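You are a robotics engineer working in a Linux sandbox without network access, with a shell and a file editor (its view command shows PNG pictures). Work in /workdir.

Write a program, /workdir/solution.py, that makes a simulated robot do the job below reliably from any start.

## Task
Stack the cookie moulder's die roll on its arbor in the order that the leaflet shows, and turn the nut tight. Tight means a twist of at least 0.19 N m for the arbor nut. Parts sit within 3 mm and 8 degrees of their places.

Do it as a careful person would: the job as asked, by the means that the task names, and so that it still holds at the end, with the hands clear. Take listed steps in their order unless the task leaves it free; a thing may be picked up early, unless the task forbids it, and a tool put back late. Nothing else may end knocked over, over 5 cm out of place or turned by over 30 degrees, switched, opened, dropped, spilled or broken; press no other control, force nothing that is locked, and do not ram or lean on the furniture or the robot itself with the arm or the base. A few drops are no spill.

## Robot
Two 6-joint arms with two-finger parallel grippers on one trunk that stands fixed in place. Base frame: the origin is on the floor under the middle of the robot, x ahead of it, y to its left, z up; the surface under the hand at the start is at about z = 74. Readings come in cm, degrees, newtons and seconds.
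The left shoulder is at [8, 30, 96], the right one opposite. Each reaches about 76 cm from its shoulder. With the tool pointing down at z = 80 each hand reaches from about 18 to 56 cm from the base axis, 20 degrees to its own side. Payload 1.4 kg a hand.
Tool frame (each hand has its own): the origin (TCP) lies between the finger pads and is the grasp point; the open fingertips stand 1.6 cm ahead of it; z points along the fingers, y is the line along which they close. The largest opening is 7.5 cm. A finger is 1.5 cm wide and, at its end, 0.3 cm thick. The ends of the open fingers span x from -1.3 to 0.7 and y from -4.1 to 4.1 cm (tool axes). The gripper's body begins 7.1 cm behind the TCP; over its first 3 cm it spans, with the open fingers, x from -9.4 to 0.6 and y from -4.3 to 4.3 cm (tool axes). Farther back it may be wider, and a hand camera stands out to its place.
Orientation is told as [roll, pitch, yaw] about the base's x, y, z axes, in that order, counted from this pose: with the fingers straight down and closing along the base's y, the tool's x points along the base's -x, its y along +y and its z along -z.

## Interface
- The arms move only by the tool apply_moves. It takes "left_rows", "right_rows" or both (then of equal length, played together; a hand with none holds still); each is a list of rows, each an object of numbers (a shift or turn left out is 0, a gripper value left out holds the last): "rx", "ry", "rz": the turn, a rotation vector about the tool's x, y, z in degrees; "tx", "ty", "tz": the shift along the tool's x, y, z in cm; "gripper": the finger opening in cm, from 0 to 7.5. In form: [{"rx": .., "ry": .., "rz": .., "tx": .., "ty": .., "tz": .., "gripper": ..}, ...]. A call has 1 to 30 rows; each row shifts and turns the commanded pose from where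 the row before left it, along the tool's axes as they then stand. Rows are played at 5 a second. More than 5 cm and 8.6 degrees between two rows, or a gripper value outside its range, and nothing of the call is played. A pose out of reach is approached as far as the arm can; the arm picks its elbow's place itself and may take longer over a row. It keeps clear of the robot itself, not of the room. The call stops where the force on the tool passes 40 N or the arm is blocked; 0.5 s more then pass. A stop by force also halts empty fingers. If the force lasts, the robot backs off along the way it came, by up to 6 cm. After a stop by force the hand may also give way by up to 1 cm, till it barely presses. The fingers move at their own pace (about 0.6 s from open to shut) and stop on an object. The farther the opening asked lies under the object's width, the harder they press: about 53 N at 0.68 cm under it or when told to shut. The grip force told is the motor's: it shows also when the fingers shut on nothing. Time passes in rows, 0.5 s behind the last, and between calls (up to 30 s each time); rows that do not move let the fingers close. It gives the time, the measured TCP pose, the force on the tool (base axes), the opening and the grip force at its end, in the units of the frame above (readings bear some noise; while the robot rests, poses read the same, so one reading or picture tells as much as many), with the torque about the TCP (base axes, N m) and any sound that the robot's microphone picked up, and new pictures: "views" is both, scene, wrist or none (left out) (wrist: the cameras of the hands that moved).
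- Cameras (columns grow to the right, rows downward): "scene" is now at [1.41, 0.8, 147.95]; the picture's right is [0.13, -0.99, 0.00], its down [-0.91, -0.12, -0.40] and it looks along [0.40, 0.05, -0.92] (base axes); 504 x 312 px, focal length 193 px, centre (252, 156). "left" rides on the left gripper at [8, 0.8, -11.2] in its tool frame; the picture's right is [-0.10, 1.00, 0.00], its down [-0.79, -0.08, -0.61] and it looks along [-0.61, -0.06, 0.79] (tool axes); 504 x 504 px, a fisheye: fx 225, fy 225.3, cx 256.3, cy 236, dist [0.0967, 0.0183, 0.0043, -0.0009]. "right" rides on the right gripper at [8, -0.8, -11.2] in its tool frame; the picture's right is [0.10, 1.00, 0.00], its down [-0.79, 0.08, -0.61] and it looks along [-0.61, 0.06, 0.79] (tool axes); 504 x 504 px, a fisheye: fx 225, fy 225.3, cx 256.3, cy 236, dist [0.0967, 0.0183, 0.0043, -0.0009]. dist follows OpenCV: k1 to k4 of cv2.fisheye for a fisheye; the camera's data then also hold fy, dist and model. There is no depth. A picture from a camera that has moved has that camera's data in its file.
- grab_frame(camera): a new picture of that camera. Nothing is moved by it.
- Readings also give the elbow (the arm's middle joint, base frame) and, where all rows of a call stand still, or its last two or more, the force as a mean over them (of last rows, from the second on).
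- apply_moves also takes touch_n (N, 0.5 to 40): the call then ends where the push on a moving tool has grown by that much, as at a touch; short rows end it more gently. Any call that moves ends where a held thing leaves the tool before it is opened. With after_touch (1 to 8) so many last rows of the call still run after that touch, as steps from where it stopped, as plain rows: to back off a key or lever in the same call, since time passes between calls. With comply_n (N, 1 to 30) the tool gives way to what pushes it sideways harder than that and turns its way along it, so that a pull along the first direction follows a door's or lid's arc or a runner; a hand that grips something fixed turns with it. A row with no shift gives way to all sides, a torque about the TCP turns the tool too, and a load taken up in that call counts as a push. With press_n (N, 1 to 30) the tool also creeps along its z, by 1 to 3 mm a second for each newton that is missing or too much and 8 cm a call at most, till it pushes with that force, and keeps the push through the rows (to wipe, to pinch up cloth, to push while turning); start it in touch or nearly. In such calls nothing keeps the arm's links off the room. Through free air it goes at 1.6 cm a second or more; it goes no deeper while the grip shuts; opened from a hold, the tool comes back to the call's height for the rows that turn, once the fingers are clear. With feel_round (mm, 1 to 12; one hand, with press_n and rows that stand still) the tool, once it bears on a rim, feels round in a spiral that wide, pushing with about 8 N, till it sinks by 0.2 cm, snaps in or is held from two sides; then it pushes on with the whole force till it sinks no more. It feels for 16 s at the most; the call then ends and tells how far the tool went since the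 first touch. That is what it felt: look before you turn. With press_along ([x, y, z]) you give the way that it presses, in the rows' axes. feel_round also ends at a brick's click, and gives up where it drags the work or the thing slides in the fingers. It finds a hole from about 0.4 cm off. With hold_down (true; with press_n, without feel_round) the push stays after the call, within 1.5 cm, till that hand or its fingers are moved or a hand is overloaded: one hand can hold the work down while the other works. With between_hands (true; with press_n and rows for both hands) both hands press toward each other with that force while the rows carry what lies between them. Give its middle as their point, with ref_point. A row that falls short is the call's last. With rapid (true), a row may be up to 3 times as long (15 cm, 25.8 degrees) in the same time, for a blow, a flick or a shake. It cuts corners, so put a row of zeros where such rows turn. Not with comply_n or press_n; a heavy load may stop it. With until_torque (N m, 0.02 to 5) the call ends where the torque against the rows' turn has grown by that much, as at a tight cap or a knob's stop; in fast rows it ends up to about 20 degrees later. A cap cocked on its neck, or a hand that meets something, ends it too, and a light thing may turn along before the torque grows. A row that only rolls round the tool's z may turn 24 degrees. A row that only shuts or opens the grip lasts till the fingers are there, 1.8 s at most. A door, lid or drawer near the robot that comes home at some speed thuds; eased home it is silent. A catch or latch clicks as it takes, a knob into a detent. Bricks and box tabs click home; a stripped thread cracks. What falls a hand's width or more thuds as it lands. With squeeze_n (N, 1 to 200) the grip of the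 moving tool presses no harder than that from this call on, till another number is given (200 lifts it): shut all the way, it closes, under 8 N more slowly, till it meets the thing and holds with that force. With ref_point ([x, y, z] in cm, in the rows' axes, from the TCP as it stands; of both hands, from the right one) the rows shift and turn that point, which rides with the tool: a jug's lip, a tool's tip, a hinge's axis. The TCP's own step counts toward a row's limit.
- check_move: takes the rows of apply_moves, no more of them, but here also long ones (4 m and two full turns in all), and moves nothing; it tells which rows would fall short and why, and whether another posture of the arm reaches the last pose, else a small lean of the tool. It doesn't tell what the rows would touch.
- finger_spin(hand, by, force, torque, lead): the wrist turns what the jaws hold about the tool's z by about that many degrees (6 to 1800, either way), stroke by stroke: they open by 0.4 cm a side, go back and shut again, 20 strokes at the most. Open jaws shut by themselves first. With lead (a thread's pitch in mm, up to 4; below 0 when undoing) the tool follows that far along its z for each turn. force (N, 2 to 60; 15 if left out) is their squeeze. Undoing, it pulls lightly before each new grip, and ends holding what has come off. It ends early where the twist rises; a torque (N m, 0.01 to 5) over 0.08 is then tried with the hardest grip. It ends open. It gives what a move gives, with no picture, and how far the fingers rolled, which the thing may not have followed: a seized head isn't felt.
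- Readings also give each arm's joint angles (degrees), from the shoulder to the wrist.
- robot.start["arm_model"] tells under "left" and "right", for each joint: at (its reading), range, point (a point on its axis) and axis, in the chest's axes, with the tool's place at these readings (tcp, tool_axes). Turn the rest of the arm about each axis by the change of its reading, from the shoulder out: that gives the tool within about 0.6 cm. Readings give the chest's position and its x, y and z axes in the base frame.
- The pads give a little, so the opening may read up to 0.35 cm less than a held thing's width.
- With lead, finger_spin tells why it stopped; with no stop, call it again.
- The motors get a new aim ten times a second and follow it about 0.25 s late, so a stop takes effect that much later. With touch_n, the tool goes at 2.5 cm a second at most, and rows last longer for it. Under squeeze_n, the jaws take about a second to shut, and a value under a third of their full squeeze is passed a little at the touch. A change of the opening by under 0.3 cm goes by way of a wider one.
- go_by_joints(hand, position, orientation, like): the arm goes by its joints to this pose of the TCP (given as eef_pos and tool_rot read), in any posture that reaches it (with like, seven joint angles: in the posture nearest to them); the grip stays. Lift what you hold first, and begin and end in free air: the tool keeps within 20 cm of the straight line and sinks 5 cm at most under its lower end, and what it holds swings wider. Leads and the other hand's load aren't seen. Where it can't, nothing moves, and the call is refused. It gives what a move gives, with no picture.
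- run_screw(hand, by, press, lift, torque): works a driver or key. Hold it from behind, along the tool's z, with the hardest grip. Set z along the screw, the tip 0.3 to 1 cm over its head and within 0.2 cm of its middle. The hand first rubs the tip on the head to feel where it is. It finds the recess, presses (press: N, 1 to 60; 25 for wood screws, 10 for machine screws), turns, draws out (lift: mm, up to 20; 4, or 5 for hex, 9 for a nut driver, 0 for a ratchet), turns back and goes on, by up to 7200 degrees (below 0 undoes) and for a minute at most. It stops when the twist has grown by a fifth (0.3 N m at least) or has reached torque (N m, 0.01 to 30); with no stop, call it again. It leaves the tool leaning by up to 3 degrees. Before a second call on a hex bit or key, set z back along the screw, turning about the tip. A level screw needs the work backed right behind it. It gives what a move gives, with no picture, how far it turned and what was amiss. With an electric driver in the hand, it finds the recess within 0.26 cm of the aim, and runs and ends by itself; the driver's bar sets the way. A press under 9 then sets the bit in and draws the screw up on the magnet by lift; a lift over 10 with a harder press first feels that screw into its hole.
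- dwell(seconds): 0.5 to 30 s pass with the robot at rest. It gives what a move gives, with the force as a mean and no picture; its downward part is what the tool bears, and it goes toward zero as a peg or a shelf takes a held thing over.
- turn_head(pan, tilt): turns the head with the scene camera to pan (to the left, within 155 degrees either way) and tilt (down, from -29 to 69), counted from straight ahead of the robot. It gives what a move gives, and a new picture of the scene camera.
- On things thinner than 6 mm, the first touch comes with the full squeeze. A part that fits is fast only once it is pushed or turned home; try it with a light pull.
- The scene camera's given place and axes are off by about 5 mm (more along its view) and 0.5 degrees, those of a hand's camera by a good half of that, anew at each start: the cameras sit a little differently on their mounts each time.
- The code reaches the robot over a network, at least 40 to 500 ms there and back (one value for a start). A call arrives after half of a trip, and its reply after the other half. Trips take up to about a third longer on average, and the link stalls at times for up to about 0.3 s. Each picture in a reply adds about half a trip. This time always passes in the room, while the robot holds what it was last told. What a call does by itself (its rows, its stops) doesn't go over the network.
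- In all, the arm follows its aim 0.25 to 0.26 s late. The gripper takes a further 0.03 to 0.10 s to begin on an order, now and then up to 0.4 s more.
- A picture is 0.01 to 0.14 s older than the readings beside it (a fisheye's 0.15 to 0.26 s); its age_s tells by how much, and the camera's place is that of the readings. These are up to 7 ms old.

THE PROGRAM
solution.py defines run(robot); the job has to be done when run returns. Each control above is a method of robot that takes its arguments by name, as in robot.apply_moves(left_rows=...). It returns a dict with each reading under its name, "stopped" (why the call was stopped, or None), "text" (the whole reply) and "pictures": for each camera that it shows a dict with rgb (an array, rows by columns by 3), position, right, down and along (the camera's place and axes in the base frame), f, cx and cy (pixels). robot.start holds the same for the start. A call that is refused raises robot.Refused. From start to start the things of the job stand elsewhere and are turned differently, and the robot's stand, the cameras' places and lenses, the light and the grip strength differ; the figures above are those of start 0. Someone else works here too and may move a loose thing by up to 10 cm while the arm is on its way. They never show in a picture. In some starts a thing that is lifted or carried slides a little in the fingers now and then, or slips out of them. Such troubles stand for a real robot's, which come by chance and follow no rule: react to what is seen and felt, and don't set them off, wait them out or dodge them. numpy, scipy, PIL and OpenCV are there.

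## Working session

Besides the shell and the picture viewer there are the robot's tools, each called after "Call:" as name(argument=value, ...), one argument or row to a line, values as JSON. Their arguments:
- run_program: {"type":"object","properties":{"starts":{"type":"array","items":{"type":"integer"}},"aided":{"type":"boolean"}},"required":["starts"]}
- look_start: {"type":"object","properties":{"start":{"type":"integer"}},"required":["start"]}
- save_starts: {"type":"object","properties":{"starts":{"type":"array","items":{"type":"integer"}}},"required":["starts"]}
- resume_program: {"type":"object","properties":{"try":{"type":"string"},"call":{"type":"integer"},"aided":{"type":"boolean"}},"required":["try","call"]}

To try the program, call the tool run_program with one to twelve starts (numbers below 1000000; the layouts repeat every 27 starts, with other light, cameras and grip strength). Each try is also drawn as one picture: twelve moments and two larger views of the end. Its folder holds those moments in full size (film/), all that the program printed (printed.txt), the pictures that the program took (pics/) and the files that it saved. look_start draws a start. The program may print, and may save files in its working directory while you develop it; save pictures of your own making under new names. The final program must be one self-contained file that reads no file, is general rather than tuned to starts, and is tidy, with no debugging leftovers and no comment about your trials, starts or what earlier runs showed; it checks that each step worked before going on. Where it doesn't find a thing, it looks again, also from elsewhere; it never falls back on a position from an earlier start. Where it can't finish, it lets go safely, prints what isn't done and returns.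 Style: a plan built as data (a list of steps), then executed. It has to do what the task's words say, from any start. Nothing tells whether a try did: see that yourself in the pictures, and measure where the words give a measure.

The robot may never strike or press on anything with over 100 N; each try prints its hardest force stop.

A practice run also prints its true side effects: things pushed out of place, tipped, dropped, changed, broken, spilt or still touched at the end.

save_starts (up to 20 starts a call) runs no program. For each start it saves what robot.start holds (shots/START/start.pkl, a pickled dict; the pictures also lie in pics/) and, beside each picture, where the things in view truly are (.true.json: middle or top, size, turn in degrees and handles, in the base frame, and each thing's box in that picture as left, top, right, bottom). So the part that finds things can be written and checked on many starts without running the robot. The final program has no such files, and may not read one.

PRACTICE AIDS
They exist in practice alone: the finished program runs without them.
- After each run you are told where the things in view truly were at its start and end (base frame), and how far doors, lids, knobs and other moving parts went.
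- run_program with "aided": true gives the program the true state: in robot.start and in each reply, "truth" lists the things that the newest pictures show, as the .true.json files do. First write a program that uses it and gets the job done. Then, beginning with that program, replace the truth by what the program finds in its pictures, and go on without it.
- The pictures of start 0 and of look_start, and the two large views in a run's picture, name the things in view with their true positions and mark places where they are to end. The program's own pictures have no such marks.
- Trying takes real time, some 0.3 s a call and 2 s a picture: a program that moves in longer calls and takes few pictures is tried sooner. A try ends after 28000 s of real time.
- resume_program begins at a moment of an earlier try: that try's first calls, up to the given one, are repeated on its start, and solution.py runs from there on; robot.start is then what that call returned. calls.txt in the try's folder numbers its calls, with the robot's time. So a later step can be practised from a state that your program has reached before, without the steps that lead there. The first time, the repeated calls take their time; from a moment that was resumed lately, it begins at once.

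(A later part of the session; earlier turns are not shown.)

View /workdir/runs/031_start831/film.png

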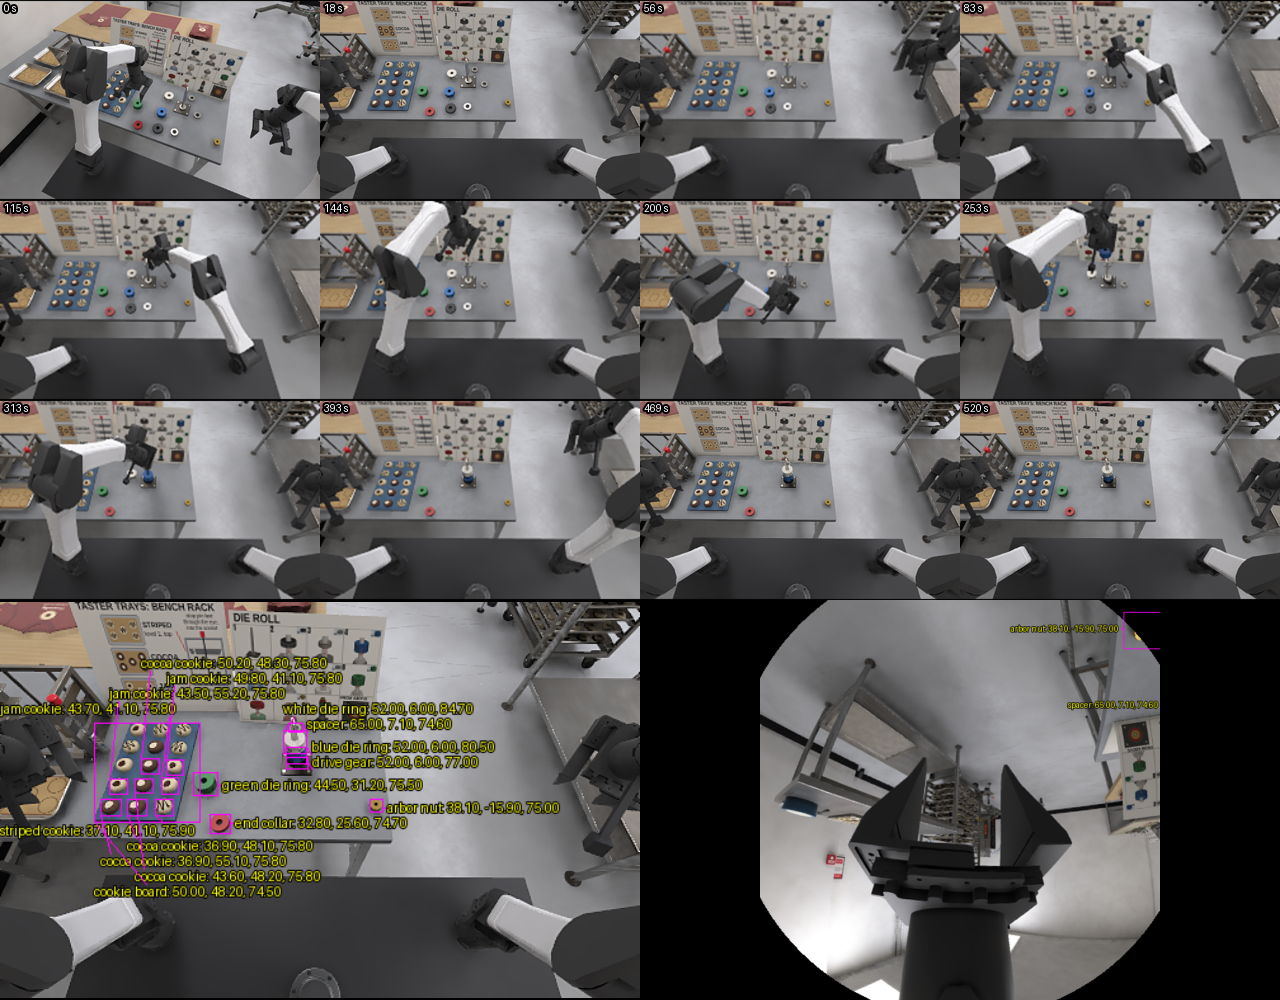

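```bash
cd /workdir; cat src/70_job.py
```

```text
# ---------------------------------------------------------------- the job's steps

Grasp = namedtuple("Grasp", "cost arm thing azimuth tilt opening")
Stroke = namedtuple("Stroke", "cost arm grip first last")

FINGERTIP = np.array([(0.7, 0, 1.5), (-0.1, 0, 1.6)])
NUT_RESTS = STUD_TOP - 0.7      # the nut's height on the stud before its thread takes
NUT_OPENING = 2 * NUT.radius + 1.5
SQUEEZE = 40                    # N; the fingers slip on the nut before its thread is harmed
LIFT = 5.5                      # a part goes straight up by so much, clear of its neighbours
AWKWARD = 9.5                   # the cost of a grasp that is too close for comfort
TIGHT = 0.3                     # N m beyond the joints' friction; the task asks for 0.19


def grasp_pose(part, pose, azimuth, tilt):
    """The tool's pose on a level part: fingers at its rim, leaning `tilt` from the `azimuth` side."""
    facing_way = turn(np.asarray(azimuth, float)[..., None] * Z) @ turn(-tilt * Y) @ FINGERS_DOWN
    depth = min(part.height - max(part.under - 0.15, 0.2), 2.0)
    pinch = np.array([-0.1, 0, 1.1]) if depth < 1.5 else np.array([-0.3, 0, 0.5])
    lowest = carry(turn(-tilt * Y) @ FINGERS_DOWN, FINGERTIP - pinch)[:, 2].min()
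    return shift(pose[:3, 3] + (part.height - depth - lowest) * Z) @ facing_way @ shift(-pinch)


def opening_for(part):
    return min(2 * part.radius + 2.2, OPEN)


def hover_height(part, grip):
    """How high a held part has to be for the hand's camera to see the stud's tip under it."""
    eye = carry(inverse(grip), CAMERA)
    return STUD_TOP + 0.9 + (part.radius + STUD_RADIUS) * eye[2] / (length(eye[:2]) - part.radius)


def longest_run(flags):
    """The slice of the longest stretch of true flags."""
    edges = np.flatnonzero(np.diff(np.r_[0, flags, 0])).reshape(-1, 2)
    return slice(*max(edges, key=np.ptp, default=(0, 0)))


class Job:
    def __init__(self, robot):
        self.robot, self.bench = robot, None
        self.arms = [Arm(robot, side) for side in SIDES]
        self.order, self.pan = [], 0
        self.spots, self.mistaken, self.failed = [], [], []
        self.surveyed = False

    # -------- getting about

    def travel(self, arm, goal):
        """Take the arm to these joint angles, clear of everything."""
        for margin in (3.0, 2.0, 1.2, 0.4):
            way = self.bench.route(arm, goal, margin)
            if way is not None:
                return arm.sweep(way)
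        raise Trouble(f"there is no free way for the {arm.side} arm")

    def park(self, but=None):
        for arm in self.arms:
            if arm is not but and not arm.parked:
                self.travel(arm, PARKED)

    def call_up(self, arm):
        """Make room for this arm, and see that its readings are corrected."""
        self.park(but=arm)
        if not arm.sighted and self.lookout(arm, 0) is not None and not any(self.hand_views([arm])):
            raise Unseen("the arbor is not to be made out from any side")

    def on_arbor(self, grip, height, yaw):
        """The tool's pose that holds a part on the arbor's axis."""
        return self.bench.arbor @ shift(height * Z) @ turn(np.asarray(yaw, float)[..., None] * Z) @ inverse(grip)

    def held_at(self, arm, grip):
        """The pose in the arbor's frame of what is held with this grip."""
        return inverse(self.bench.arbor) @ arm.tool @ grip

    def astride(self, arm, grip):
        """How far off the arbor's axis, and how high on it, is what is held with this grip."""
        x, y, z = self.held_at(arm, grip)[:3, 3]
        return math.hypot(x, y), z

    def arbor_costs(self, arm, part, grip, yaws):
        """How awkward it is to put a part on at each of these yaws."""
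        hover, low = (arm.angles_for(self.on_arbor(grip, height, yaws))
                      for height in (hover_height(part, grip), STUD_TOP - 6))
        return 0.02 * np.abs(hover[:, 5]) + 20 / np.maximum(np.minimum(leeway(hover), leeway(low)), 0.1)

    # -------- looking

    def head_view(self, pan):
        return Picture(self.robot.turn_head(pan=pan, tilt=62)["pictures"]["scene"])

    def sight_arbor(self, arm, picture):
        """Correct the arm's readings, and the picture's pose, by where the picture shows the arbor."""
        for rough in ((False, True) if arm.sighted else (True,)):
            fit = fit_arbor(picture, self.bench.arbor, self.bench.stack, rough)
            if fit.found > 0.55:
                arm.correct(self.bench.arbor @ inverse(fit.pose) @ arm.tool)
                picture.pose = arm.tool @ arm.mount
                return picture
        raise Unseen("the arbor is not to be made out")

    def sight_load(self, arm, picture):
        """See how the part sits in the fingers."""
        part, grip = arm.load
        fit = fit_held(picture, part, arm.tool, grip)
        if fit.found < 0.5:
            raise Unseen(f"the {part.name} is not to be made out in the hand")
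        arm.load = Load(part, inverse(arm.tool) @ fit.pose)
        hide_part(picture, part, fit.pose)

    def sight_loose(self, arm, thing, expected, reach):
        """The pose of a loose part before the hand, sought within `reach` of the expected one."""
        fit = fit_loose(arm.look(), thing.part, expected, reach)
        if fit.found < (0.46 if thing.part is SPACER else 0.57):
            self.mistaken.append(thing)
            self.bench.forget(thing)
            raise Unseen(f"the {thing.part.name} is not where it was")
        return fit.pose

    def lookout(self, arm, aside):
        """Joint angles from which the hand's camera overlooks the arbor, or None."""
        foot = self.bench.arbor[:3, 3]
        facing_way = shift(foot + (STUD_TOP + 5) * Z) @ turn(heading(foot - shoulder(arm.side)) * Z)
        for tilt in (20, 25, 30, 35, 40, 45):
            tool = facing_way @ shift([-2, aside, 0]) @ turn(-3 * aside * Z) @ turn(-tilt * Y) @ FINGERS_DOWN
            angles = arm.angles_for(tool)
            if leeway(angles) > 5 and self.bench.clearance(arm, angles)[0] > 2:
                return angles
        return None

    def hand_views(self, arms):
        """Pictures of the arbor and the bench round it from the hands, the nearer hand first."""
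        for arm in sorted(arms, key=lambda arm: length(arm.tool[:3, 3] - self.bench.arbor[:3, 3])):
            for aside in (0, 9, -9):
                angles = self.lookout(arm, aside)
                if angles is not None:
                    self.park(but=arm)
                    self.travel(arm, angles)
                    with suppress(Unseen):
                        yield self.sight_arbor(arm, arm.look())

    def clear_view(self):
        for arm in self.arms:
            arm.anchor()
            arm.glide(shift(max(BENCH_Z + STUD_TOP + 5 - arm.tool[2, 3], 0) * Z) @ arm.tool, 2.5)
            arm.sweep([arm.angles, PARKED])

    def find_kit(self):
        """Find the arbor and the leaflet behind it, and read the order of the parts."""
        for self.pan in (0, -25, 25, -55, 55):
            picture = self.head_view(self.pan)
            leaflet = find_leaflet(picture, find_arbor(picture, np.arange(-90, 90, 5)).pose)
            arbor = find_arbor(picture, heading(leaflet.pose[:2, 0]) + span(4, 2))
            rings = read_leaflet(picture, leaflet.pose)
            if arbor.found > 0.65 and leaflet.found > 0.42 and rings:
                self.bench = Bench(arbor.pose, leaflet.pose)
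                self.order = [part for _, part in sorted({**PANELS, **rings}.items())]
                return
        raise Trouble("the arbor and its leaflet are not to be found")

    def sure_of(self, part):
        return any(thing.part is part and thing.score > SURE_SCORE for thing in self.bench.loose)

    def survey(self):
        """Find the parts that are still loose; where the head's view leaves doubt, look from the hands too."""
        wanted = self.order[len(self.bench.stack):]
        sightings = [thing._replace(score=min(thing.score, SURE_SCORE + 0.02)) for thing in self.bench.loose]
        self.park()
        for views, picture in enumerate(chain([self.head_view(self.pan)], self.hand_views(self.arms)), 1):
            for count, part in enumerate(self.bench.stack):
                hide_part(picture, part, self.bench.arbor @ shift(seat(self.bench.stack[:count]) * Z))
            for thing in find_parts(picture, self.bench):
                misses = sum(other.part is thing.part and apart(thing, other) < 1.5 for other in self.mistaken)
                sightings.append(thing._replace(score=thing.score - 0.2 * misses))
            self.bench.loose = choose_parts(sightings, wanted)
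            all_seen = sum(thing.score > FAIR_SCORE for thing in self.bench.loose) == len(wanted)
            if self.sure_of(wanted[0]) and (all_seen or views > 2):
                break
        if not any(thing.part is wanted[0] for thing in self.bench.loose):
            raise Trouble(f"the {wanted[0].name} is not to be found")
        self.spots = self.spots or [thing.pose[:2, 3] for thing in self.bench.loose]
        self.surveyed = True

    # -------- picking up and setting down

    def grasps(self, bench, thing, for_arbor=True):
        """The ways to take a loose part, and with `for_arbor` only those in which it can go on the arbor."""
        part, pose, _ = thing
        for arm, tilt in product(self.arms, range(10, 46, 5)):
            azimuths = heading(pose[:3, 3] - shoulder(arm.side)) + span(100, 5)
            tools = grasp_pose(part, pose, azimuths, tilt)
            postures = np.array([arm.angles_for(tools @ shift(-back * Z)) for back in (0, 3.5, 7)])
            rooms = np.minimum(leeway(postures).min(0), leeway(arm.angles_for(shift(LIFT * Z) @ tools)))
            costs = 0.1 * abs(tilt - 20) + 0.015 * np.abs(postures[0, :, 5]) + 20 / np.maximum(rooms, 1)
            if for_arbor:
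                costs += np.sort(self.arbor_costs(arm, part, inverse(tools[0]) @ pose, span(180, 10)))[5]
            usable = (rooms > 4) & (costs < 15)
            if not usable.any():
                continue
            camera_gap = carry(tools[0], CAMERA_BALL[:3])[2] - CAMERA_BALL[3] - BENCH_Z
            for opening, cramp in ((opening_for(part), 0), (2 * part.radius + 1.2, 1.5)):
                gaps = np.min([bench.clearance(arm, angles[usable], opening, but=thing, floor=0)
                               for angles in postures], 0)
                for azimuth, cost, gap in zip(azimuths[usable], costs[usable], np.minimum(gaps, camera_gap)):
                    if gap > -0.3:
                        yield Grasp(cost + cramp + 6 / np.clip(gap + 0.4, 0.1, 4), arm, thing, azimuth, tilt, opening)

    def best_grasp(self, things, for_arbor):
        """The handiest grasp on one of these things, by an arm that is at work and unlike those that failed."""
        def burden(grasp):
            alike = sum(other.arm is grasp.arm and apart(other.thing, grasp.thing) < 2
                        and abs(other.azimuth - grasp.azimuth) < 25 for other in self.failed)
            return grasp.cost + 3 * alike + 1.5 * grasp.arm.parked

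        return min((grasp for thing in things for grasp in self.grasps(self.bench, thing, for_arbor)),
                   key=burden, default=None)

    def hardship(self, thing):
        """The cost of the best grasp on a loose part by the time its turn has come."""
        turn_of_part = len(self.order) - 1 - self.order[::-1].index(thing.part)
        later = Bench(self.bench.arbor, self.bench.leaflet, self.order[:turn_of_part])
        return min((grasp.cost for grasp in self.grasps(later, thing)), default=np.inf)

    def make_room(self):
        """Move the parts that the growing stack would wall in to where they can be got at."""
        for _ in range(3):
            if not self.surveyed:
                self.survey()
            grasp = self.best_grasp([thing for thing in self.bench.loose if self.hardship(thing) > AWKWARD], False)
            if grasp is None or grasp.cost > self.hardship(grasp.thing) - 3:
                return
            self.set_down(self.pick(grasp))

    def fetch(self, part):
        """Pick a part up for the arbor, first moving it if it lies where that can't be done."""
        for _ in range(2):
            if not self.surveyed or not self.sure_of(part):
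                self.survey()
            things = [thing for thing in self.bench.loose if thing.part is part]
            grasp = self.best_grasp(things, True)
            if grasp:
                return self.pick(grasp)
            grasp = self.best_grasp(things, False)
            if grasp:
                self.set_down(self.pick(grasp))
        raise Trouble(f"neither hand can get at the {part.name}")

    def pick(self, grasp):
        _, arm, thing, azimuth, tilt, opening = grasp
        part, pose, _ = thing
        self.call_up(arm)
        self.failed.append(grasp)
        arm.grip(opening)
        self.travel(arm, arm.angles_for(grasp_pose(part, pose, azimuth, tilt) @ shift(-7 * Z)))
        pose = self.sight_loose(arm, thing, pose, 2.5)
        arm.glide(grasp_pose(part, pose, azimuth, tilt) @ shift(-2.5 * Z), 1.5, free=True)
        pose = self.sight_loose(arm, thing, pose, 0.6)
        goal = grasp_pose(part, pose, azimuth, tilt)
        arm.glide(shift(0.1 * Z) @ goal, 0.7)
        arm.settle(goal, 0.15, 2)
        grip = inverse(arm.tool) @ pose
        grip[1, 3] = 0
        arm.grip(0, squeeze_n=SQUEEZE)
        if not arm.holds(part):
            arm.grip(opening)
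            arm.glide(goal @ shift(-7 * Z))
            raise Trouble(f"the fingers missed the {part.name}")
        arm.load = Load(part, grip)
        self.bench.forget(thing)
        arm.glide(shift(LIFT * Z) @ arm.tool)
        self.failed.pop()
        return arm

    def set_down(self, arm):
        """Set the held part on a free piece of the bench, one from which it can go on the arbor if there is any."""
        part, grip = arm.load
        ways = []
        for one, other in combinations_with_replacement(self.spots, 2):
            place = standing(*(one + other) / 2)
            tools = place @ turn(span(180, 15)[:, None] * Z) @ inverse(grip)
            low, high = (arm.angles_for(shift(rise * Z) @ tools) for rise in (0, LIFT))
            gaps = self.bench.clearance(arm, low, opening_for(part), arm.load, floor=0)
            rooms = np.minimum(np.minimum(leeway(low), leeway(high)) / 6, gaps)
            if rooms.max() > 1:
                ways.append((12 / rooms.max(), Loose(part, place), tools[np.argmax(rooms)]))
        if not ways:
            raise Trouble(f"there is no room to set the {part.name} down")
        ways = sorted(ways, key=lambda way: way[0])[:12]
        tool = min(ways, key=lambda way: way[0] + min(self.hardship(way[1]), 99))[2]
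        self.travel(arm, arm.angles_for(shift(LIFT * Z) @ tool))
        arm.glide(shift(-0.3 * Z) @ tool, 0.5)
        self.bench.loose.append(Loose(part, arm.tool @ grip, LEAST_SCORE + 0.2))
        arm.load, self.surveyed = None, False
        arm.grip(opening_for(part))
        arm.glide(shift(LIFT * Z) @ tool, 1.5)

    # -------- putting parts on

    def hover(self, arm):
        """Bring the held part over the stud, and tell the yaw at which it is to go on."""
        part = arm.load.part
        yaws = np.arange(30, 360, 60) if part.hexed else span(180, 5)
        yaw = yaws[np.argmin(self.arbor_costs(arm, part, arm.load.grip, yaws))]
        for aside in (0, 3.5, -3.5):
            def goal():
                return self.on_arbor(arm.load.grip, hover_height(*arm.load), yaw) @ shift(aside * Y)

            with suppress(Unseen):
                for _ in range(3):
                    self.travel(arm, arm.checked(goal()))
                    picture = arm.look()
                    self.sight_load(arm, picture)
                    self.sight_arbor(arm, picture)
                    if length((goal() - arm.tool)[:3, 3]) < 0.9 and lean(self.held_at(arm, arm.load.grip)) < 2.5:
                        return yaw
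        raise Trouble(f"the {part.name} cannot be lined up with the stud")

    def give_way(self, arm, grip):
        """The grip, put right by how far the shaft pushes the held part aside."""
        held = self.held_at(arm, grip)
        push = held[:3, 3] * [1, 1, 0]
        return grip @ shift(-0.8 * max(length(push) - 0.2, 0) * unit(push) @ held[:3, :3])

    def slide_on(self, arm):
        """Lead the held part down the shaft as far as the hand can go, and let it slide home."""
        yaw = self.hover(arm)
        part, grip = arm.load
        arm.glide(self.on_arbor(grip, STUD_TOP + 0.6, yaw), 0.6, free=True)
        arm.settle(self.on_arbor(grip, STUD_TOP + 0.4, yaw), 0.12, 4)
        heights, tip = np.arange(STUD_TOP, 0, -0.1), carry(self.bench.arbor, STUD_TOP * Z)
        clear = [carry(inverse(self.on_arbor(grip, height, yaw)), tip)[2] > -6.1 for height in heights]
        lowest = max(heights[clear].min(), seat(self.bench.stack) + 0.1)
        for height in np.linspace(STUD_TOP, lowest, math.ceil((STUD_TOP - lowest) / 1.4) + 1)[1:]:
            for twist in (0, 3, -3, 7, -7, 12, -12, 20, -20, 30, -30):
                arm.glide(self.on_arbor(grip, height, yaw + twist), 0.45)
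                off_axis, reached = self.astride(arm, arm.load.grip)
                if off_axis > 1.5:
                    raise Trouble(f"the {part.name} is pushed aside")
                grip = self.give_way(arm, grip)
                if reached < height + 0.6:
                    yaw += twist
                    break
            else:
                raise Trouble(f"the {part.name} sticks on the arbor")
        self.leave_on(arm)
        arm.grip(opening_for(part))
        arm.glide(self.on_arbor(grip, hover_height(part, grip), yaw), 1.5)

    def find_stud(self, arm, yaw):
        """Lower the nut till it drops onto the stud, and tell its grip then.

        The camera is least sure of the nut's distance, so further tries go nearer and farther.
        """
        toward_camera = unit(carry(inverse(arm.load.grip), CAMERA) * [1, 1, 0])
        for nearer in (0, 0.2, -0.2, 0, 0.4, -0.4):
            grip = arm.load.grip @ shift(nearer * toward_camera)
            arm.glide(self.on_arbor(grip, STUD_TOP + 0.6, yaw), 0.5, free=True)
            arm.settle(self.on_arbor(grip, STUD_TOP + 0.4, yaw), 0.1, 6)
            arm.glide(self.on_arbor(grip, NUT_RESTS - 0.2, yaw), 0.2)
            off_axis, height = self.astride(arm, arm.load.grip)
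            if off_axis < 0.7 and height < NUT_RESTS + 0.35:
                return grip
            arm.glide(shift((STUD_TOP + 1 - height) * Z) @ arm.tool, 0.5)
        raise Trouble("the nut does not go onto the stud")

    def start_nut(self, arm):
        """Set the nut on the stud and turn it till its thread has taken."""
        yaw = self.hover(arm)
        grip = self.find_stud(arm, yaw)
        self.leave_on(arm)
        path = arm.angles_for(self.on_arbor(grip, NUT_RESTS - 0.1, yaw - np.arange(0, 91, 7.5)))
        path = path[:max(np.cumprod(leeway(path) > 3).sum(), 1)]
        arm.follow(path)
        arm.grip(opening_for(NUT))
        arm.follow(path[::-1])
        arm.glide(self.on_arbor(grip, hover_height(NUT, grip), yaw))

    def leave_on(self, arm):
        self.bench.stack.append(arm.load.part)
        arm.load = None

    def stacked_height(self, arm=None):
        """How high on the arbor its last part is seen, first by this arm from where it is; None if nowhere."""
        pictures = self.hand_views(self.arms)
        if arm:
            with suppress(Unseen):
                pictures = chain([self.sight_arbor(arm, arm.look())], pictures)
        for picture in islice(pictures, 4):
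            fit = fit_stacked(picture, self.bench.arbor, self.bench.stack)
            if fit.found > 0.6:
                return (inverse(self.bench.arbor) @ fit.pose)[2, 3]
        return None

    def put_on(self, panel_number):
        """Put the part of one of the leaflet's panels on the arbor, and see that it is there."""
        stack, below = self.bench.stack, self.order[:panel_number - 2]
        part, arm = self.order[len(below)], None
        if len(stack) == len(below):
            arm = next((arm for arm in self.arms if arm.load), None) or self.fetch(part)
            (self.start_nut if part is NUT else self.slide_on)(arm)
        height = self.stacked_height(arm)
        if height is None:
            stack.pop()
            raise Trouble(f"the {part.name} is not on the arbor")
        if height > (NUT_RESTS if part is NUT else seat(below)) + 0.45:
            raise Trouble(f"the {part.name} has not gone home")

    # -------- turning the nut

    def strokes(self, height):
        """The ways to turn the nut: with which arm and grip, and between which yaws."""
        yaws = np.arange(270, -270, -7.5)
        for arm, tilt in product(self.arms, range(10, 46, 5)):
            grip = inverse(grasp_pose(NUT, np.eye(4), 0, tilt))
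            low, high = (arm.angles_for(self.on_arbor(grip, height + rise, yaws)) for rise in (-1, 3))
            room = np.minimum(leeway(low), leeway(high))
            free = longest_run((room > 4) & (self.bench.clearance(arm, low) > 0.3))
            spare = max(free.stop - free.start - 24, 0)
            chosen = yaws[free][spare // 2:][:24]
            if len(chosen) > 5:
                cost = 0.1 * abs(tilt - 15) + 240 / len(chosen) + 20 / room[free].max()
                yield Stroke(cost, arm, grip, chosen[0], chosen[-1])

    def swing(self, stroke, height, yaw, **options):
        """Turn the hand about the arbor to this yaw."""
        _, arm, grip, first, last = stroke
        middle = (first + last) / 2
        now = middle + wrap(heading(self.held_at(arm, grip)[:2, 0]) - middle)
        yaws = np.linspace(now, yaw, int(abs(yaw - now) / 7.8) + 2)[1:]
        arm.follow(arm.checked(self.on_arbor(grip, height, yaws)), **options)

    def tighten(self):
        """Turn the nut down stroke by stroke till it is tight, and see that it sits on the collar."""
        home, height = seat(self.bench.stack[:-1]), self.stacked_height()
        stroke = min(self.strokes(height or home), key=lambda stroke: stroke.cost, default=None)
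        if height is None or stroke is None:
            raise Trouble("the nut is out of sight or reach")
        _, arm, grip, first, last = stroke
        middle = (first + last) / 2
        self.call_up(arm)
        arm.grip(NUT_OPENING)
        self.travel(arm, arm.checked(self.on_arbor(grip, height + 3, middle)))
        self.sight_arbor(arm, arm.look())
        arm.glide(self.on_arbor(grip, height + 0.1, middle), 0.6, free=True)
        arm.settle(self.on_arbor(grip, height, middle), 0.12, 4)
        for _ in range(int(11 * 360 / (first - last))):
            self.swing(stroke, height, first, free=True, opening=NUT_OPENING)
            height = max(height - PITCH * (first - last) / 360, home)
            try:
                self.swing(stroke, height, last, opening=0, squeeze_n=SQUEEZE, until_torque=0.25)
                may_be_tight = height == home
            except Stopped:
                may_be_tight = True
            if not arm.holds(NUT):
                raise Trouble("the fingers missed the nut")
            if may_be_tight and all(self.nut_twist(stroke, height) > TIGHT for _ in range(2)):
                break
        else:
            raise Trouble("the nut does not come tight")
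        arm.grip(NUT_OPENING)
        arm.glide(self.on_arbor(grip, height + 3, middle))
        height = self.stacked_height(arm)
        if height is None or height > home + 0.3:
            raise Trouble("the nut does not sit on the collar")

    def nut_twist(self, stroke, height):
        """The most that the nut resists some short turns, beyond the twist of such a turn with open fingers."""
        arm, middle, twists = stroke.arm, (stroke.first + stroke.last) / 2, []
        self.swing(stroke, height, middle + 18, free=True, opening=NUT_OPENING)
        self.swing(stroke, height, middle + 12)
        idle = arm.torque[2]
        arm.grip(0, squeeze_n=SQUEEZE)
        for ahead in (6, 0, -6, -12):
            self.swing(stroke, height, middle + ahead)
            twists.append(arm.torque[2] - idle)
        arm.ease()
        return max(twists)

    # -------- when a step goes wrong

    def recover(self, keep_hold):
        """Free the hand that was at work, keeping a held part only if `keep_hold`, and look anew."""
        self.surveyed = False
        for arm in self.arms:
            if arm.parked and not arm.load:
                continue
            arm.anchor()
            if arm.load:
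                off_axis, height = self.astride(arm, arm.load.grip)
                over_arbor = off_axis < 4
                if arm.holds(arm.load.part):
                    if over_arbor:
                        arm.glide(shift(max(STUD_TOP + 1.5 - height, 0) * Z) @ arm.tool, 0.7)
                    if not keep_hold:
                        self.set_down(arm)
                    continue
                if over_arbor:
                    self.leave_on(arm)
                arm.load = None
            if arm.shut:
                arm.grip(max(arm.opening + 1.5, NUT_OPENING))


# ---------------------------------------------------------------- the plan

Step = namedtuple("Step", "name action arguments", defaults=[()])

PLAN = [Step("take the hands out of the head's view", Job.clear_view),
        Step("find the arbor and read the leaflet", Job.find_kit),
        Step("find the loose parts", Job.survey),
        Step("free the parts that the stack would wall in", Job.make_room),
        *(Step(f"put on the part of panel {number}", Job.put_on, (number,)) for number in range(2, 11)),
        Step("turn the nut tight", Job.tighten),
        Step("take the hands clear", Job.park)]
TRIES = 6


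def run(robot):
    job = Job(robot)
    for done, step in enumerate(PLAN):
        for attempt in range(TRIES):
            try:
                if attempt:
                    job.recover(keep_hold=attempt % 2 == 1)
                step.action(job, *step.arguments)
                break
            except (Trouble, robot.Refused) as trouble:
                print(f"{step.name}: {trouble}")
        else:
            with suppress(Trouble, robot.Refused):
                job.recover(keep_hold=False)
                job.park()
            print("Not done:", "; ".join(step.name for step in PLAN[done:]))
            return
    print("The die roll is stacked and its nut is tight.")
```

```bash
cd /workdir; cat src/50_arm.py src/40_bench.py
```

```text
# ---------------------------------------------------------------- driving an arm

class Trouble(Exception):
    """A step did not work out."""


class Stopped(Trouble):
    """The robot ended a move early."""


class Unseen(Trouble):
    """A thing is not to be made out in a picture."""


class Arm:
    """One arm. Its `angles` are the readings; its poses are put right by the last sight of the arbor."""

    def __init__(self, robot, side):
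        self.robot, self.side, self.load, self.shut = robot, side, None, False
        self.offset, self.nudge, self.sighted = np.zeros(6), np.zeros(3), False
        self.note(robot.start)
        self.aim, self.lead = self.angles, np.array([-DRAG, DRAG])
        picture = Picture(robot.start["pictures"][side])
        self.mount = inverse(fit_fingers(picture, self.tool, self.opening).pose) @ picture.pose

    @property
    def tool(self):
        return self.tool_at(self.angles)

    @property
    def parked(self):
        return np.abs(self.angles - PARKED).max() < 12

    def links(self, angles):
        return [shift(self.nudge) @ pose for pose in links(self.side, angles + self.offset)]

    def tool_at(self, angles):
        return self.links(angles)[-1]

    def angles_for(self, tool):
        return angles_for(self.side, shift(-self.nudge) @ tool) - self.offset

    def correct(self, tool):
        """Put the readings right so that they give this pose, by the least errors of the joints and a shift."""
        def misses(offset):
            pose = tool_at(self.side, self.angles + offset)
            return np.r_[offset / 2, (pose[:3, 3] - tool[:3, 3]) / 0.9, turn_of(inverse(tool) @ pose) / 0.02]

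        self.offset, self.sighted = least_squares(misses, np.zeros(6)).x, True
        self.nudge = tool[:3, 3] - tool_at(self.side, self.angles + self.offset)[:3, 3]

    def note(self, reply):
        pose = shift(reply[f"{self.side}_eef_pos"])
        pose[:3, :3] = Rotation.from_euler("xyz", reply[f"{self.side}_tool_rot"], degrees=True).as_matrix()
        self.angles = angles_for(self.side, pose @ FINGERS_DOWN)
        self.opening, self.torque = reply[f"{self.side}_grip_width"], reply[f"{self.side}_ft_torque"]

    def anchor(self):
        """Aim the motors where the arm is, so that their aim is known."""
        pose, self.aim = tool_at(self.side, self.angles) @ FINGERS_DOWN, self.angles
        with suppress(self.robot.Refused):
            self.note(self.robot.go_by_joints(
                hand=self.side, position=pose[:3, 3].tolist(), like=np.insert(self.angles, 2, 0).tolist(),
                orientation=Rotation.from_matrix(pose[:3, :3]).as_euler("xyz", degrees=True).tolist()))

    def call(self, rows, **options):
        if "gripper" in rows[0]:
            self.shut = rows[0]["gripper"] == 0
        reply = self.robot.apply_moves(**{f"{self.side}_rows": rows}, **options)
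        self.note(reply)
        if reply["stopped"] or f"{self.side} hand out of reach" in reply["text"]:
            self.aim = self.angles
            raise Stopped(f"the {self.side} arm was stopped: {reply['stopped'] or 'out of reach'}")
        return reply

    def play(self, aims, opening=None, **options):
        """Send the motors through these aims, one row for each; the fingers go to `opening` first."""
        for first in range(0, len(aims), 29):
            batch = np.vstack([self.aim, aims[first:first + 29]])
            poses = tool_at(self.side, batch)
            rows = [dict(zip(("tx", "ty", "tz", "rx", "ry", "rz"), map(float, (*step[:3, 3], *turn_of(step)))))
                    for step in inverse(poses[:-1]) @ poses[1:]]
            if opening is not None and not first:
                rows.insert(0, {"gripper": opening})
            self.aim = batch[-1]
            self.call(rows, **options)

    def follow(self, path, free=False, **options):
        """Go through these postures, leading each joint by what its friction holds it back.

        After a way through `free` air, a share of what was missed goes into the next move.
        """
        aims, mark = [], self.angles
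        lead = np.clip(self.aim - self.angles, self.lead[0], self.lead[1])
        for angles in path:
            moves = np.abs(angles - mark) > 0.04
            lead = np.where(moves, np.where(angles > mark, self.lead[1], self.lead[0]), lead)
            mark = np.where(moves, angles, mark)
            aims.append(angles + lead)
        self.play(spaced(self.side, np.vstack([self.aim, aims])), **options)
        if free:
            self.aim = self.aim + 0.3 * (self.angles - path[-1])

    def sweep(self, way):
        """Go through free air by way of these postures, gently at both ends."""
        fine = np.vstack([way[0], spaced(self.side, way, 0.25, 0.5)])
        times = np.linspace(0, 1, len(fine) // 12 + 4)[1:]
        eased = 0.5 * times + 0.25 * (1 - np.cos(math.pi * times))
        self.follow(fine[np.round(eased * (len(fine) - 1)).astype(int)], free=True)

    def glide(self, goal, pace=1.0, **options):
        """Take the tool straight to a pose, `pace` cm to a row."""
        self.follow(self.checked(line(self.tool, goal, pace)), **options)

    def checked(self, tools):
        angles = self.angles_for(tools)
        if leeway(angles).min() < -1:
            raise Trouble(f"a pose is out of the {self.side} arm's reach")
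        return angles

    def settle(self, goal, tolerance, rounds):
        """Work the joints against their friction until the tool is at the goal; for free air only."""
        wanted, lead, joints = self.checked(goal), self.lead.copy(), np.arange(6)
        for _ in range(rounds):
            miss = wanted - self.angles
            if length(goal[:3, 3] - self.tool[:3, 3]) < tolerance and np.abs(miss).max() < 0.2 + 2 * tolerance:
                break
            moves, way, before = np.abs(miss) > 0.3 * tolerance / LEVER, (miss > 0).astype(int), self.angles
            self.play(spaced(self.side, [self.aim, np.where(moves, wanted + lead[way, joints], self.aim)]))
            prod = (np.abs(self.angles - before) < 0.03) * 0.08 * np.sign(miss)
            lead[way, joints] = np.where(moves, self.aim - self.angles + prod, lead[way, joints])
        self.lead += 0.3 * (np.clip(lead, -2 * DRAG, 2 * DRAG) - self.lead)

    def ease(self):
        """Stop pressing on what the hand touches."""
        self.play(spaced(self.side, [self.aim, self.angles]))

    def holds(self, part):
        return abs(self.opening + 0.2 - 2 * part.radius) < 0.45

    def grip(self, opening, **options):
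        self.call([{"gripper": float(np.clip(opening, 0, OPEN))}], **options)

    def look(self):
        """The hand camera's picture, with the hand itself left out."""
        shot = self.call([{}], views="wrist")["pictures"][self.side]
        picture = Picture(shot, self.tool @ self.mount)
        hide_hand(picture, self.tool, self.opening)
        return picture


def line(start, goal, pace):
    """Tool poses on the straight way from start to goal, without the start."""
    spin, way = turn_of(inverse(start) @ goal), goal[:3, 3] - start[:3, 3]
    shares = np.linspace(0, 1, int(max(length(way), length(spin) / 4) / pace) + 2)[1:, None]
    return shift(shares * way) @ start @ turn(shares * spin)


def spaced(side, way, shift_limit=4.8, turn_limit=8.4):
    """The postures after the first, filled in so that the tool's steps keep within the limits."""
    way = np.asarray(way)
    while True:
        poses = tool_at(side, way)
        steps = inverse(poses[:-1]) @ poses[1:]
        turns = np.degrees(Rotation.from_matrix(steps[:, :3, :3]).magnitude())
        counts = np.ceil(np.maximum(length(steps[:, :3, 3]) / shift_limit, turns / turn_limit) + 1e-9).astype(int)
        if counts.max() == 1:
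            return way[1:]
        way = np.vstack([way[:1]] + [np.linspace(a, b, count + 1)[1:] for a, b, count in zip(way, way[1:], counts)])


# ---------------------------------------------------------------- what stands where

# Balls (x, y, z, radius) that enclose the arm's pieces, each in the piece's own frame.
FINGER_BALLS = np.array([(x, radius - 0.1, z, radius)
                         for z, back, radius, count in ((1.3, -0.6, 0.25, 2), (0.5, -1.3, 0.35, 3), (-0.5, -2, 0.5, 3),
                                                        (-1.8, -3, 0.7, 3), (-3.3, -4.2, 1, 3), (-5.3, -5.8, 1.4, 3))
                         for x in np.linspace(0.7 - radius, back + radius, count)] + [(-6.5, 1, -6.6, 1.6)])
CAMERA_BALL = (8.9, 0, -12.2, 2.7)
BODY_BALLS = np.array([(x, y, -8.9, 1.9) for x in (-1.2, -4.4, -7.6) for y in (-3.2, 0, 3.2)]
                      + [(-4.4, 0, -12, 3.1), (-4.4, 0, -16, 3.3), CAMERA_BALL, (5, 0, -12.6, 1.5)])
WRIST_BALLS = np.array([(0, 0, 0, 3.5), (3.5, 0, 0, 3.3), (7, 0, 0, 3.3), (4, 0, 4.5, 3.3), (0, 0, 7.4, 3.8)])
FOREARM_BALLS = np.array([(-6, 0, z, 3.8) for z in (4, 8, 12, 16, 20)])
OPEN = 7.5

Loose = namedtuple("Loose", "part pose score", defaults=[0.0])
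Load = namedtuple("Load", "part grip")


def hand_balls(opening, load):
    finger = FINGER_BALLS + [0, opening / 2, 0, 0]
    balls = [finger, finger * [1, -1, 1, 1], BODY_BALLS]
    if load:
        half = load.part.height / 2
        ring = corners_round(load.part.radius - half, np.arange(0, 360, 45), half)
        balls.append(np.c_[carry(load.grip, ring), np.full(len(ring), half)])
    return np.concatenate(balls)


def outside(beyond):
    """The distance from a box, given how far beyond each pair of its sides a point lies."""
    return length(np.maximum(beyond, 0)) + np.minimum(beyond.max(-1), 0)


class Bench:
    """The arbor with its stack, the loose parts and the leaflet, as last seen."""

    def __init__(self, arbor, leaflet, stack=()):
        self.arbor, self.leaflet, self.stack, self.loose = arbor, leaflet, list(stack), []

    def forget(self, thing):
        self.loose = [other for other in self.loose if other is not thing]

    def columns(self, but=None):
        """The round things in the way as upright cylinders (x, y, radius, top)."""
        foot = self.arbor[:2, 3]
        columns = [(*foot, radius, BENCH_Z + top) for radius, _, top in stack_cylinders(self.stack)]
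        columns += [(*thing.pose[:2, 3], thing.part.radius, BENCH_Z + thing.part.height)
                    for thing in self.loose if thing is not but]
        return np.array(columns)

    def clearance(self, arm, angles, opening=OPEN, load=None, but=None, floor=BENCH_Z):
        """How far the arm stays from everything, for each row of joint angles."""
        pieces = list(zip(arm.links(np.atleast_2d(angles)), (FOREARM_BALLS, WRIST_BALLS, hand_balls(opening, load))))
        centres = np.concatenate([carry(pose, balls[:, :3]) for pose, balls in pieces], 1)
        radii = np.concatenate([balls[:, 3] for _, balls in pieces])
        columns = self.columns(but)
        beyond = np.stack([length(centres[..., None, :2] - columns[:, :2]) - columns[:, 2],
                           centres[..., 2:] - columns[:, 3]], -1)
        behind, _, up = np.moveaxis(carry(inverse(self.leaflet), centres), -1, 0)
        slope = math.radians(LEAFLET_LEAN)
        gaps = [outside(beyond).min(-1),
                outside(np.abs(carry(inverse(self.arbor), centres)) - [*PLATE_HALF, BOLT_TOP - 0.3]),
                np.maximum(up * math.sin(slope) - behind * math.cos(slope), up - LEAFLET_TOP),
                centres[..., 2] - floor,
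                outside(centres[..., ::2] - BASE_CORNER),
                length(centres[..., :2]) - TRUNK_RADIUS]
        return (np.min(gaps, 0) - radii).min(-1)

    def route(self, arm, goal, margin):
        """Joint angles for the arm to pass through on its way to the goal, or None."""
        nodes = np.concatenate([[arm.angles, goal], escapes(arm, arm.angles), escapes(arm, goal), [READY]])
        room = self.clearance(arm, nodes, arm.opening, arm.load)
        keep = (leeway(nodes) > 1) & (room > margin)
        keep[:2] = True
        nodes, room = nodes[keep], np.minimum(room[keep] - 0.1, margin)
        places = arm.tool_at(nodes)[:, :3, 3]
        cost = length(places[:, None] - places) + 0.2 * np.abs(nodes[:, None] - nodes).max(-1) + 3
        free = set()
        while True:
            total, before = dijkstra(cost, indices=0, return_predecessors=True)
            if np.isinf(total[1]):
                return None
            way = [1]
            while way[0]:
                way.insert(0, before[way[0]])
            for a, b in zip(way, way[1:]):
                if (a, b) not in free:
                    steps = np.linspace(nodes[a], nodes[b], int(cost[a, b]))
                    walked = np.linspace(0, cost[a, b], len(steps))
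                    needed = np.minimum(np.minimum(room[a] + 0.25 * walked, room[b] + 0.25 * walked[::-1]), margin)
                    if (self.clearance(arm, steps, arm.opening, arm.load) < needed).any():
                        cost[a, b] = cost[b, a] = np.inf
                        break
                    free.add((a, b))
            else:
                return nodes[way]


def escapes(arm, angles):
    """Postures above, behind and beside this one, with the tool turned as it is."""
    tool = arm.tool_at(angles)
    inward = unit((shoulder(arm.side) - tool[:3, 3]) * [1, 1, 0])
    steps = grid([0, 6, 13], [-9, 0, 9], [0, 5, 11, 17, 23]) @ np.array([inward, np.cross(Z, inward), Z])
    return arm.angles_for(shift(steps) @ tool)
```

```bash
cd /workdir; head -80 runs/031_start831/calls.txt | cut -c1-220; cat dev/sheet.py; cat dev/harness.py
```

```text
1 1.0 s go_by_joints
2 2.6 s apply_moves
3 6.5 s apply_moves
4 7.4 s go_by_joints
5 9.2 s apply_moves
6 13.5 s apply_moves
7 15.0 s turn_head
8 17.8 s turn_head
9 26.5 s apply_moves
10 28.4 s apply_moves
11 29.4 s apply_moves
12 32.2 s apply_moves
13 36.6 s apply_moves
14 37.5 s apply_moves
15 39.1 s apply_moves
16 40.1 s apply_moves
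17 41.8 s apply_moves
18 42.7 s apply_moves
19 45.1 s apply_moves
20 46.8 s apply_moves
21 49.0 s apply_moves
22 49.9 s go_by_joints
23 56.4 s apply_moves
24 58.6 s apply_moves
25 59.8 s turn_head
26 64.0 s apply_moves
27 70.5 s apply_moves
28 72.9 s apply_moves
29 73.9 s apply_moves
30 76.0 s apply_moves
31 76.9 s apply_moves
32 78.8 s apply_moves
33 79.9 s apply_moves
34 80.9 s apply_moves
35 83.3 s apply_moves
36 85.0 s apply_moves
37 87.2 s apply_moves
38 88.1 s go_by_joints
39 94.7 s apply_moves
40 97.2 s apply_moves
41 98.5 s turn_head
42 101.9 s apply_moves
43 108.7 s apply_moves
44 111.0 s apply_moves
45 111.9 s apply_moves
46 113.9 s apply_moves
47 114.9 s apply_moves
48 116.7 s apply_moves
49 117.6 s apply_moves
50 120.0 s apply_moves
51 121.3 s apply_moves
52 123.4 s apply_moves
53 124.4 s go_by_joints
54 130.9 s apply_moves
55 133.4 s apply_moves
56 134.7 s turn_head
57 143.8 s apply_moves
58 144.7 s apply_moves
59 147.2 s apply_moves
60 151.6 s apply_moves
61 152.6 s apply_moves
62 154.3 s apply_moves
63 155.2 s apply_moves
64 157.1 s apply_moves
65 158.8 s apply_moves
66 160.7 s apply_moves
67 165.7 s apply_moves
68 166.6 s apply_moves
69 168.7 s apply_moves
70 169.7 s apply_moves
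71 170.6 s apply_moves
72 171.5 s apply_moves
73 172.4 s apply_moves
74 174.2 s apply_moves
75 175.5 s apply_moves
76 177.1 s apply_moves
77 178.6 s apply_moves
78 180.2 s apply_moves
79 181.7 s apply_moves
80 183.2 s apply_moves
import sys
from PIL import Image, ImageDraw
def sheet(files,out,cols=3,scale=1.0,crop=None,rot=False):
    ims=[]
    for f in files:
        im=Image.open(f).convert('RGB')
        if crop: im=im.crop(crop)
        if rot: im=im.rotate(180)
        im=im.resize((int(im.width*scale),int(im.height*scale)),Image.BICUBIC)
        ImageDraw.Draw(im).text((3,3),f.split('/')[-1],fill=(255,255,0))
        ims.append(im)
    w=max(i.width for i in ims);h=max(i.height for i in ims)
    cols=min(cols,len(ims))
    W=Image.new('RGB',(w*cols,h*((len(ims)+cols-1)//cols)))
    for j,im in enumerate(ims): W.paste(im,((j%cols)*w,(j//cols)*h))
    W.save(out)
if __name__=='__main__':
    import argparse
    a=argparse.ArgumentParser(); a.add_argument('files',nargs='+'); a.add_argument('-o',default='v/a.png'); a.add_argument('-c',type=int,default=3); a.add_argument('-s',type=float,default=1); a.add_argument('--crop'); a.add_argument('-r',action='store_true')
    a=a.parse_args()
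    sheet(a.files,a.o,a.c,a.s,tuple(map(int,a.crop.split(','))) if a.crop else None,a.r)


# ======== development harness
import pickle as _pk, builtins as _bi, traceback as _tb, time as _time
np.set_printoptions(suppress=True, linewidth=200, precision=2)
LOG, TRACE = [], []
class Tap:
    def __init__(s, robot): s._r = robot; s.start = robot.start; s.Refused = robot.Refused; s.n = 0; s.last = robot.start; s.truth = robot.start.get('truth')
    def __getattr__(s, name):
        f = getattr(s._r, name)
        def g(**k):
            r = f(**k); s.n += 1
            if 't' in r: s.last = r
            if r.get('truth'): s.truth = r['truth']
            LOG.append(('call', s.n, name, {a: b for a, b in k.items() if 'rows' not in a}, dict(r)))
            odd = [l for l in r['text'].splitlines() if l and not l.startswith(('t:', 'left_', 'right_', 'chest', 'head', 'left joints', 'right joints', 'truth'))]
            if r.get('stopped') or odd: say('NOTE', r.get('stopped'), str(odd)[:300])
            return r
        return g
TAP = None
def say(*a):
    TRACE.append(' '.join(['#%d %.0fs' % (TAP.n, TAP.last['t'])] + [('%.2f' % x if isinstance(x, (float, np.floating)) else str(x)) for x in a]))
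def print(*a):
    say('PRINT', *a); _bi.print(TRACE[-1].replace('PRINT ', '')[:160])
_fp, _fa, _fs, _cp = fit_part, fit_arbor, fit_stacked, choose_parts
def fit_part(picture, part, expected, offsets, unlikely, doubt, wall=1.0):
    f = _fp(picture, part, expected, offsets, unlikely, doubt, wall)
    LOG.append(('part', TAP.n, picture.pose, picture.clear.astype(bool), part.name, expected, f))
    say('  fit', part.name, f.found, 'd', f.pose[:3, 3] - expected[:3, 3], turn_of(f.pose @ inverse(expected)).round(1))
    return f
def fit_stacked(picture, arbor, stack):
    f = _fs(picture, arbor, stack)
    LOG.append(('part', TAP.n, picture.pose, picture.clear.astype(bool), stack[-1].name, arbor, f))
    say('  SEAT', stack[-1].name, f.found, 'dh', (inverse(arbor) @ f.pose)[2, 3] - seat(stack[:-1]))
    return f
def fit_arbor(picture, expected, stack, rough):
    f = _fa(picture, expected, stack, rough)
    LOG.append(('arbor', TAP.n, picture.pose, picture.clear.astype(bool), [p.name for p in stack], expected, f))
    say('  fit arbor', rough, f.found, 'tip d', carry(f.pose, STUD_TOP * Z) - carry(expected, STUD_TOP * Z), turn_of(f.pose @ inverse(expected)).round(1))
    return f
def choose_parts(s, w):
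    c = _cp(s, w); say('SURVEY', *['%s %.2f %s' % (t.part.name[:5], t.score, t.pose[:2, 3].round(1)) for t in c]); return c
def save():
    out = []
    for e in LOG:
        if e[0] in ('part', 'arbor'): e = (*e[:3], np.packbits(e[3]), *e[4:6], tuple(e[6]))
        elif e[0] == 'call':
            r = dict(e[4]); r['pictures'] = {c: {a: (cv2.imencode('.png', b)[1] if a == 'rgb' else b) for a, b in p.items()} for c, p in r.get('pictures', {}).items()}
            e = (*e[:4], r)
        out.append(e)
    _pk.dump(out, open('log.pkl', 'wb')); open('trace.txt', 'w').write('\n'.join(TRACE) + '\n')
def _wrap(cls, name, before=None, after=None):
    f = getattr(cls, name)
    def g(self, *a, **k):
        n = TAP.n
        if before: before(self, *a, **k)
        r = f(self, *a, **k)
        if after: after(self, n, r, *a, **k)
        return r
    setattr(cls, name, g)
for _n in ('glide', 'settle'):
    _wrap(Arm, _n, after=lambda s, n, r, goal, *a, _n=_n, **k: say(' ', _n, TAP.n - n, goal[:3, 3].round(1), 'err', s.tool[:3, 3] - goal[:3, 3], turn_of(s.tool @ inverse(goal)).round(1), 'F', s.force, 'w', s.opening))
_wrap(Arm, 'follow', after=lambda s, n, r, path, **k: 'opening' in k and say('  stroke', k['opening'], 'err', s.tool[:3, 3] - s.tool_at(path[-1])[:3, 3], turn_of(s.tool @ inverse(s.tool_at(path[-1]))).round(1), 'F', s.force, 'T', s.torque, 'w', s.opening))
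_wrap(Arm, 'sweep', after=lambda s, n, r, way: say('  sweep', s.side, len(way), s.tool[:3, 3].round(1), 'err', s.tool[:3, 3] - s.tool_at(way[-1])[:3, 3], 'F', s.force, 'w', s.opening))
_wrap(Arm, 'grip', after=lambda s, n, r, o, **k: say('  grip', float(o), s.opening, TAP.last[s.side + '_finger_force'], 'F', s.force))
_wrap(Job, 'pick', before=lambda s, g: say('PICK', g.thing.part.name, g.thing.pose[:2, 3], g.arm.side, 'cost', g.cost, 'az', g.azimuth, 'tilt', g.tilt, g.opening))
_wrap(Job, 'set_down', before=lambda s, a: say('SET DOWN'))
_wrap(Job, 'recover', before=lambda s, **k: say('RECOVER', k))
def _hovered(s, n, r, arm):
    part, grip = arm.load; mine = s.held_at(arm, grip)[:3, 3]; eye = unit((inverse(s.bench.arbor) @ arm.tool @ arm.mount)[:3, 3] * [1, 1, 0] - mine * [1, 1, 0])
    if TAP.truth:
        things = TAP.truth['things'] if isinstance(TAP.truth, dict) else TAP.truth
        up = [t for t in things if t['name'] == part.name and t['centre'][2] > 93.5]
        if up: say('TRUE', part.name, up[0]['centre'], 'mine', s.bench.arbor[:3, :3] @ mine + [0, 0, 74 + part.height / 2], 'eye', s.bench.arbor[:3, :3] @ eye)
_wrap(Job, 'hover', after=_hovered)
_wrap(Job, 'nut_twist', after=lambda s, n, r, *a: say('TWIST', r))
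_wrap(Arm, 'correct', after=lambda s, n, r, *a: say('  corr', s.side, s.offset.round(1), s.nudge.round(1)))
_note = Arm.note
def note(self, reply):
    _note(self, reply); self.force = np.array(reply[self.side + '_contact_force']); self.torque = np.array(self.torque)
Arm.note = note
KINDS = {p.name: p for p in (GEAR, SPACER, BLUE, WHITE, GREEN, COLLAR, NUT)}
_call = Arm.call
def call(self, rows, **k):
    before = self.angles
    try: return _call(self, rows, **k)
    finally: LOG.append(('aim', TAP.n, self.side, len(rows), self.aim, before, self.angles, self.offset, self.nudge))
Arm.call = call
def checkpoint(job, index):
    b = job.bench
    if b: LOG.append(('state', TAP.n, index, dict(arbor=b.arbor, leaflet=b.leaflet, stack=[p.name for p in b.stack], loose=[(t.part.name, t.pose, t.score) for t in b.loose],
        order=[p.name for p in job.order], pan=job.pan, spots=job.spots, surveyed=job.surveyed,
        arms=[dict(a.__dict__, robot=None, load=a.load and (a.load.part.name, a.load.grip)) for a in job.arms])))
    say('STEP', index, _PLAN[index].name)
def restore(job, robot):
    state = STATE; job.robot = robot; b = job.bench = Bench(state['arbor'], state['leaflet'], [KINDS[n] for n in state['stack']]); job.arms = []
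    b.loose = [Loose(KINDS[n], *T) for n, *T in state['loose']]; job.mistaken, job.failed = [], []
    job.order, job.pan, job.spots, job.surveyed = [KINDS[n] for n in state['order']], state['pan'], state['spots'], state['surveyed']
    for d in state['arms']:
        a = Arm.__new__(Arm); a.__dict__.update(d, robot=robot, load=d['load'] and Load(KINDS[d['load'][0]], d['load'][1])); job.arms.append(a)
_PLAN, _run = PLAN, run
PLAN = [Step(s.name, (lambda job, *a, i=i, s=s: (checkpoint(job, i), getattr(Job, s.action.__name__)(job, *a))), s.arguments) for i, s in enumerate(_PLAN)]
def run(robot):
    global TAP
    TAP = Tap(robot)
    try: _run(TAP)
    except Exception: print('CRASH'); _bi.print(_tb.format_exc()[-900:]); say(_tb.format_exc())
    finally: save()
```

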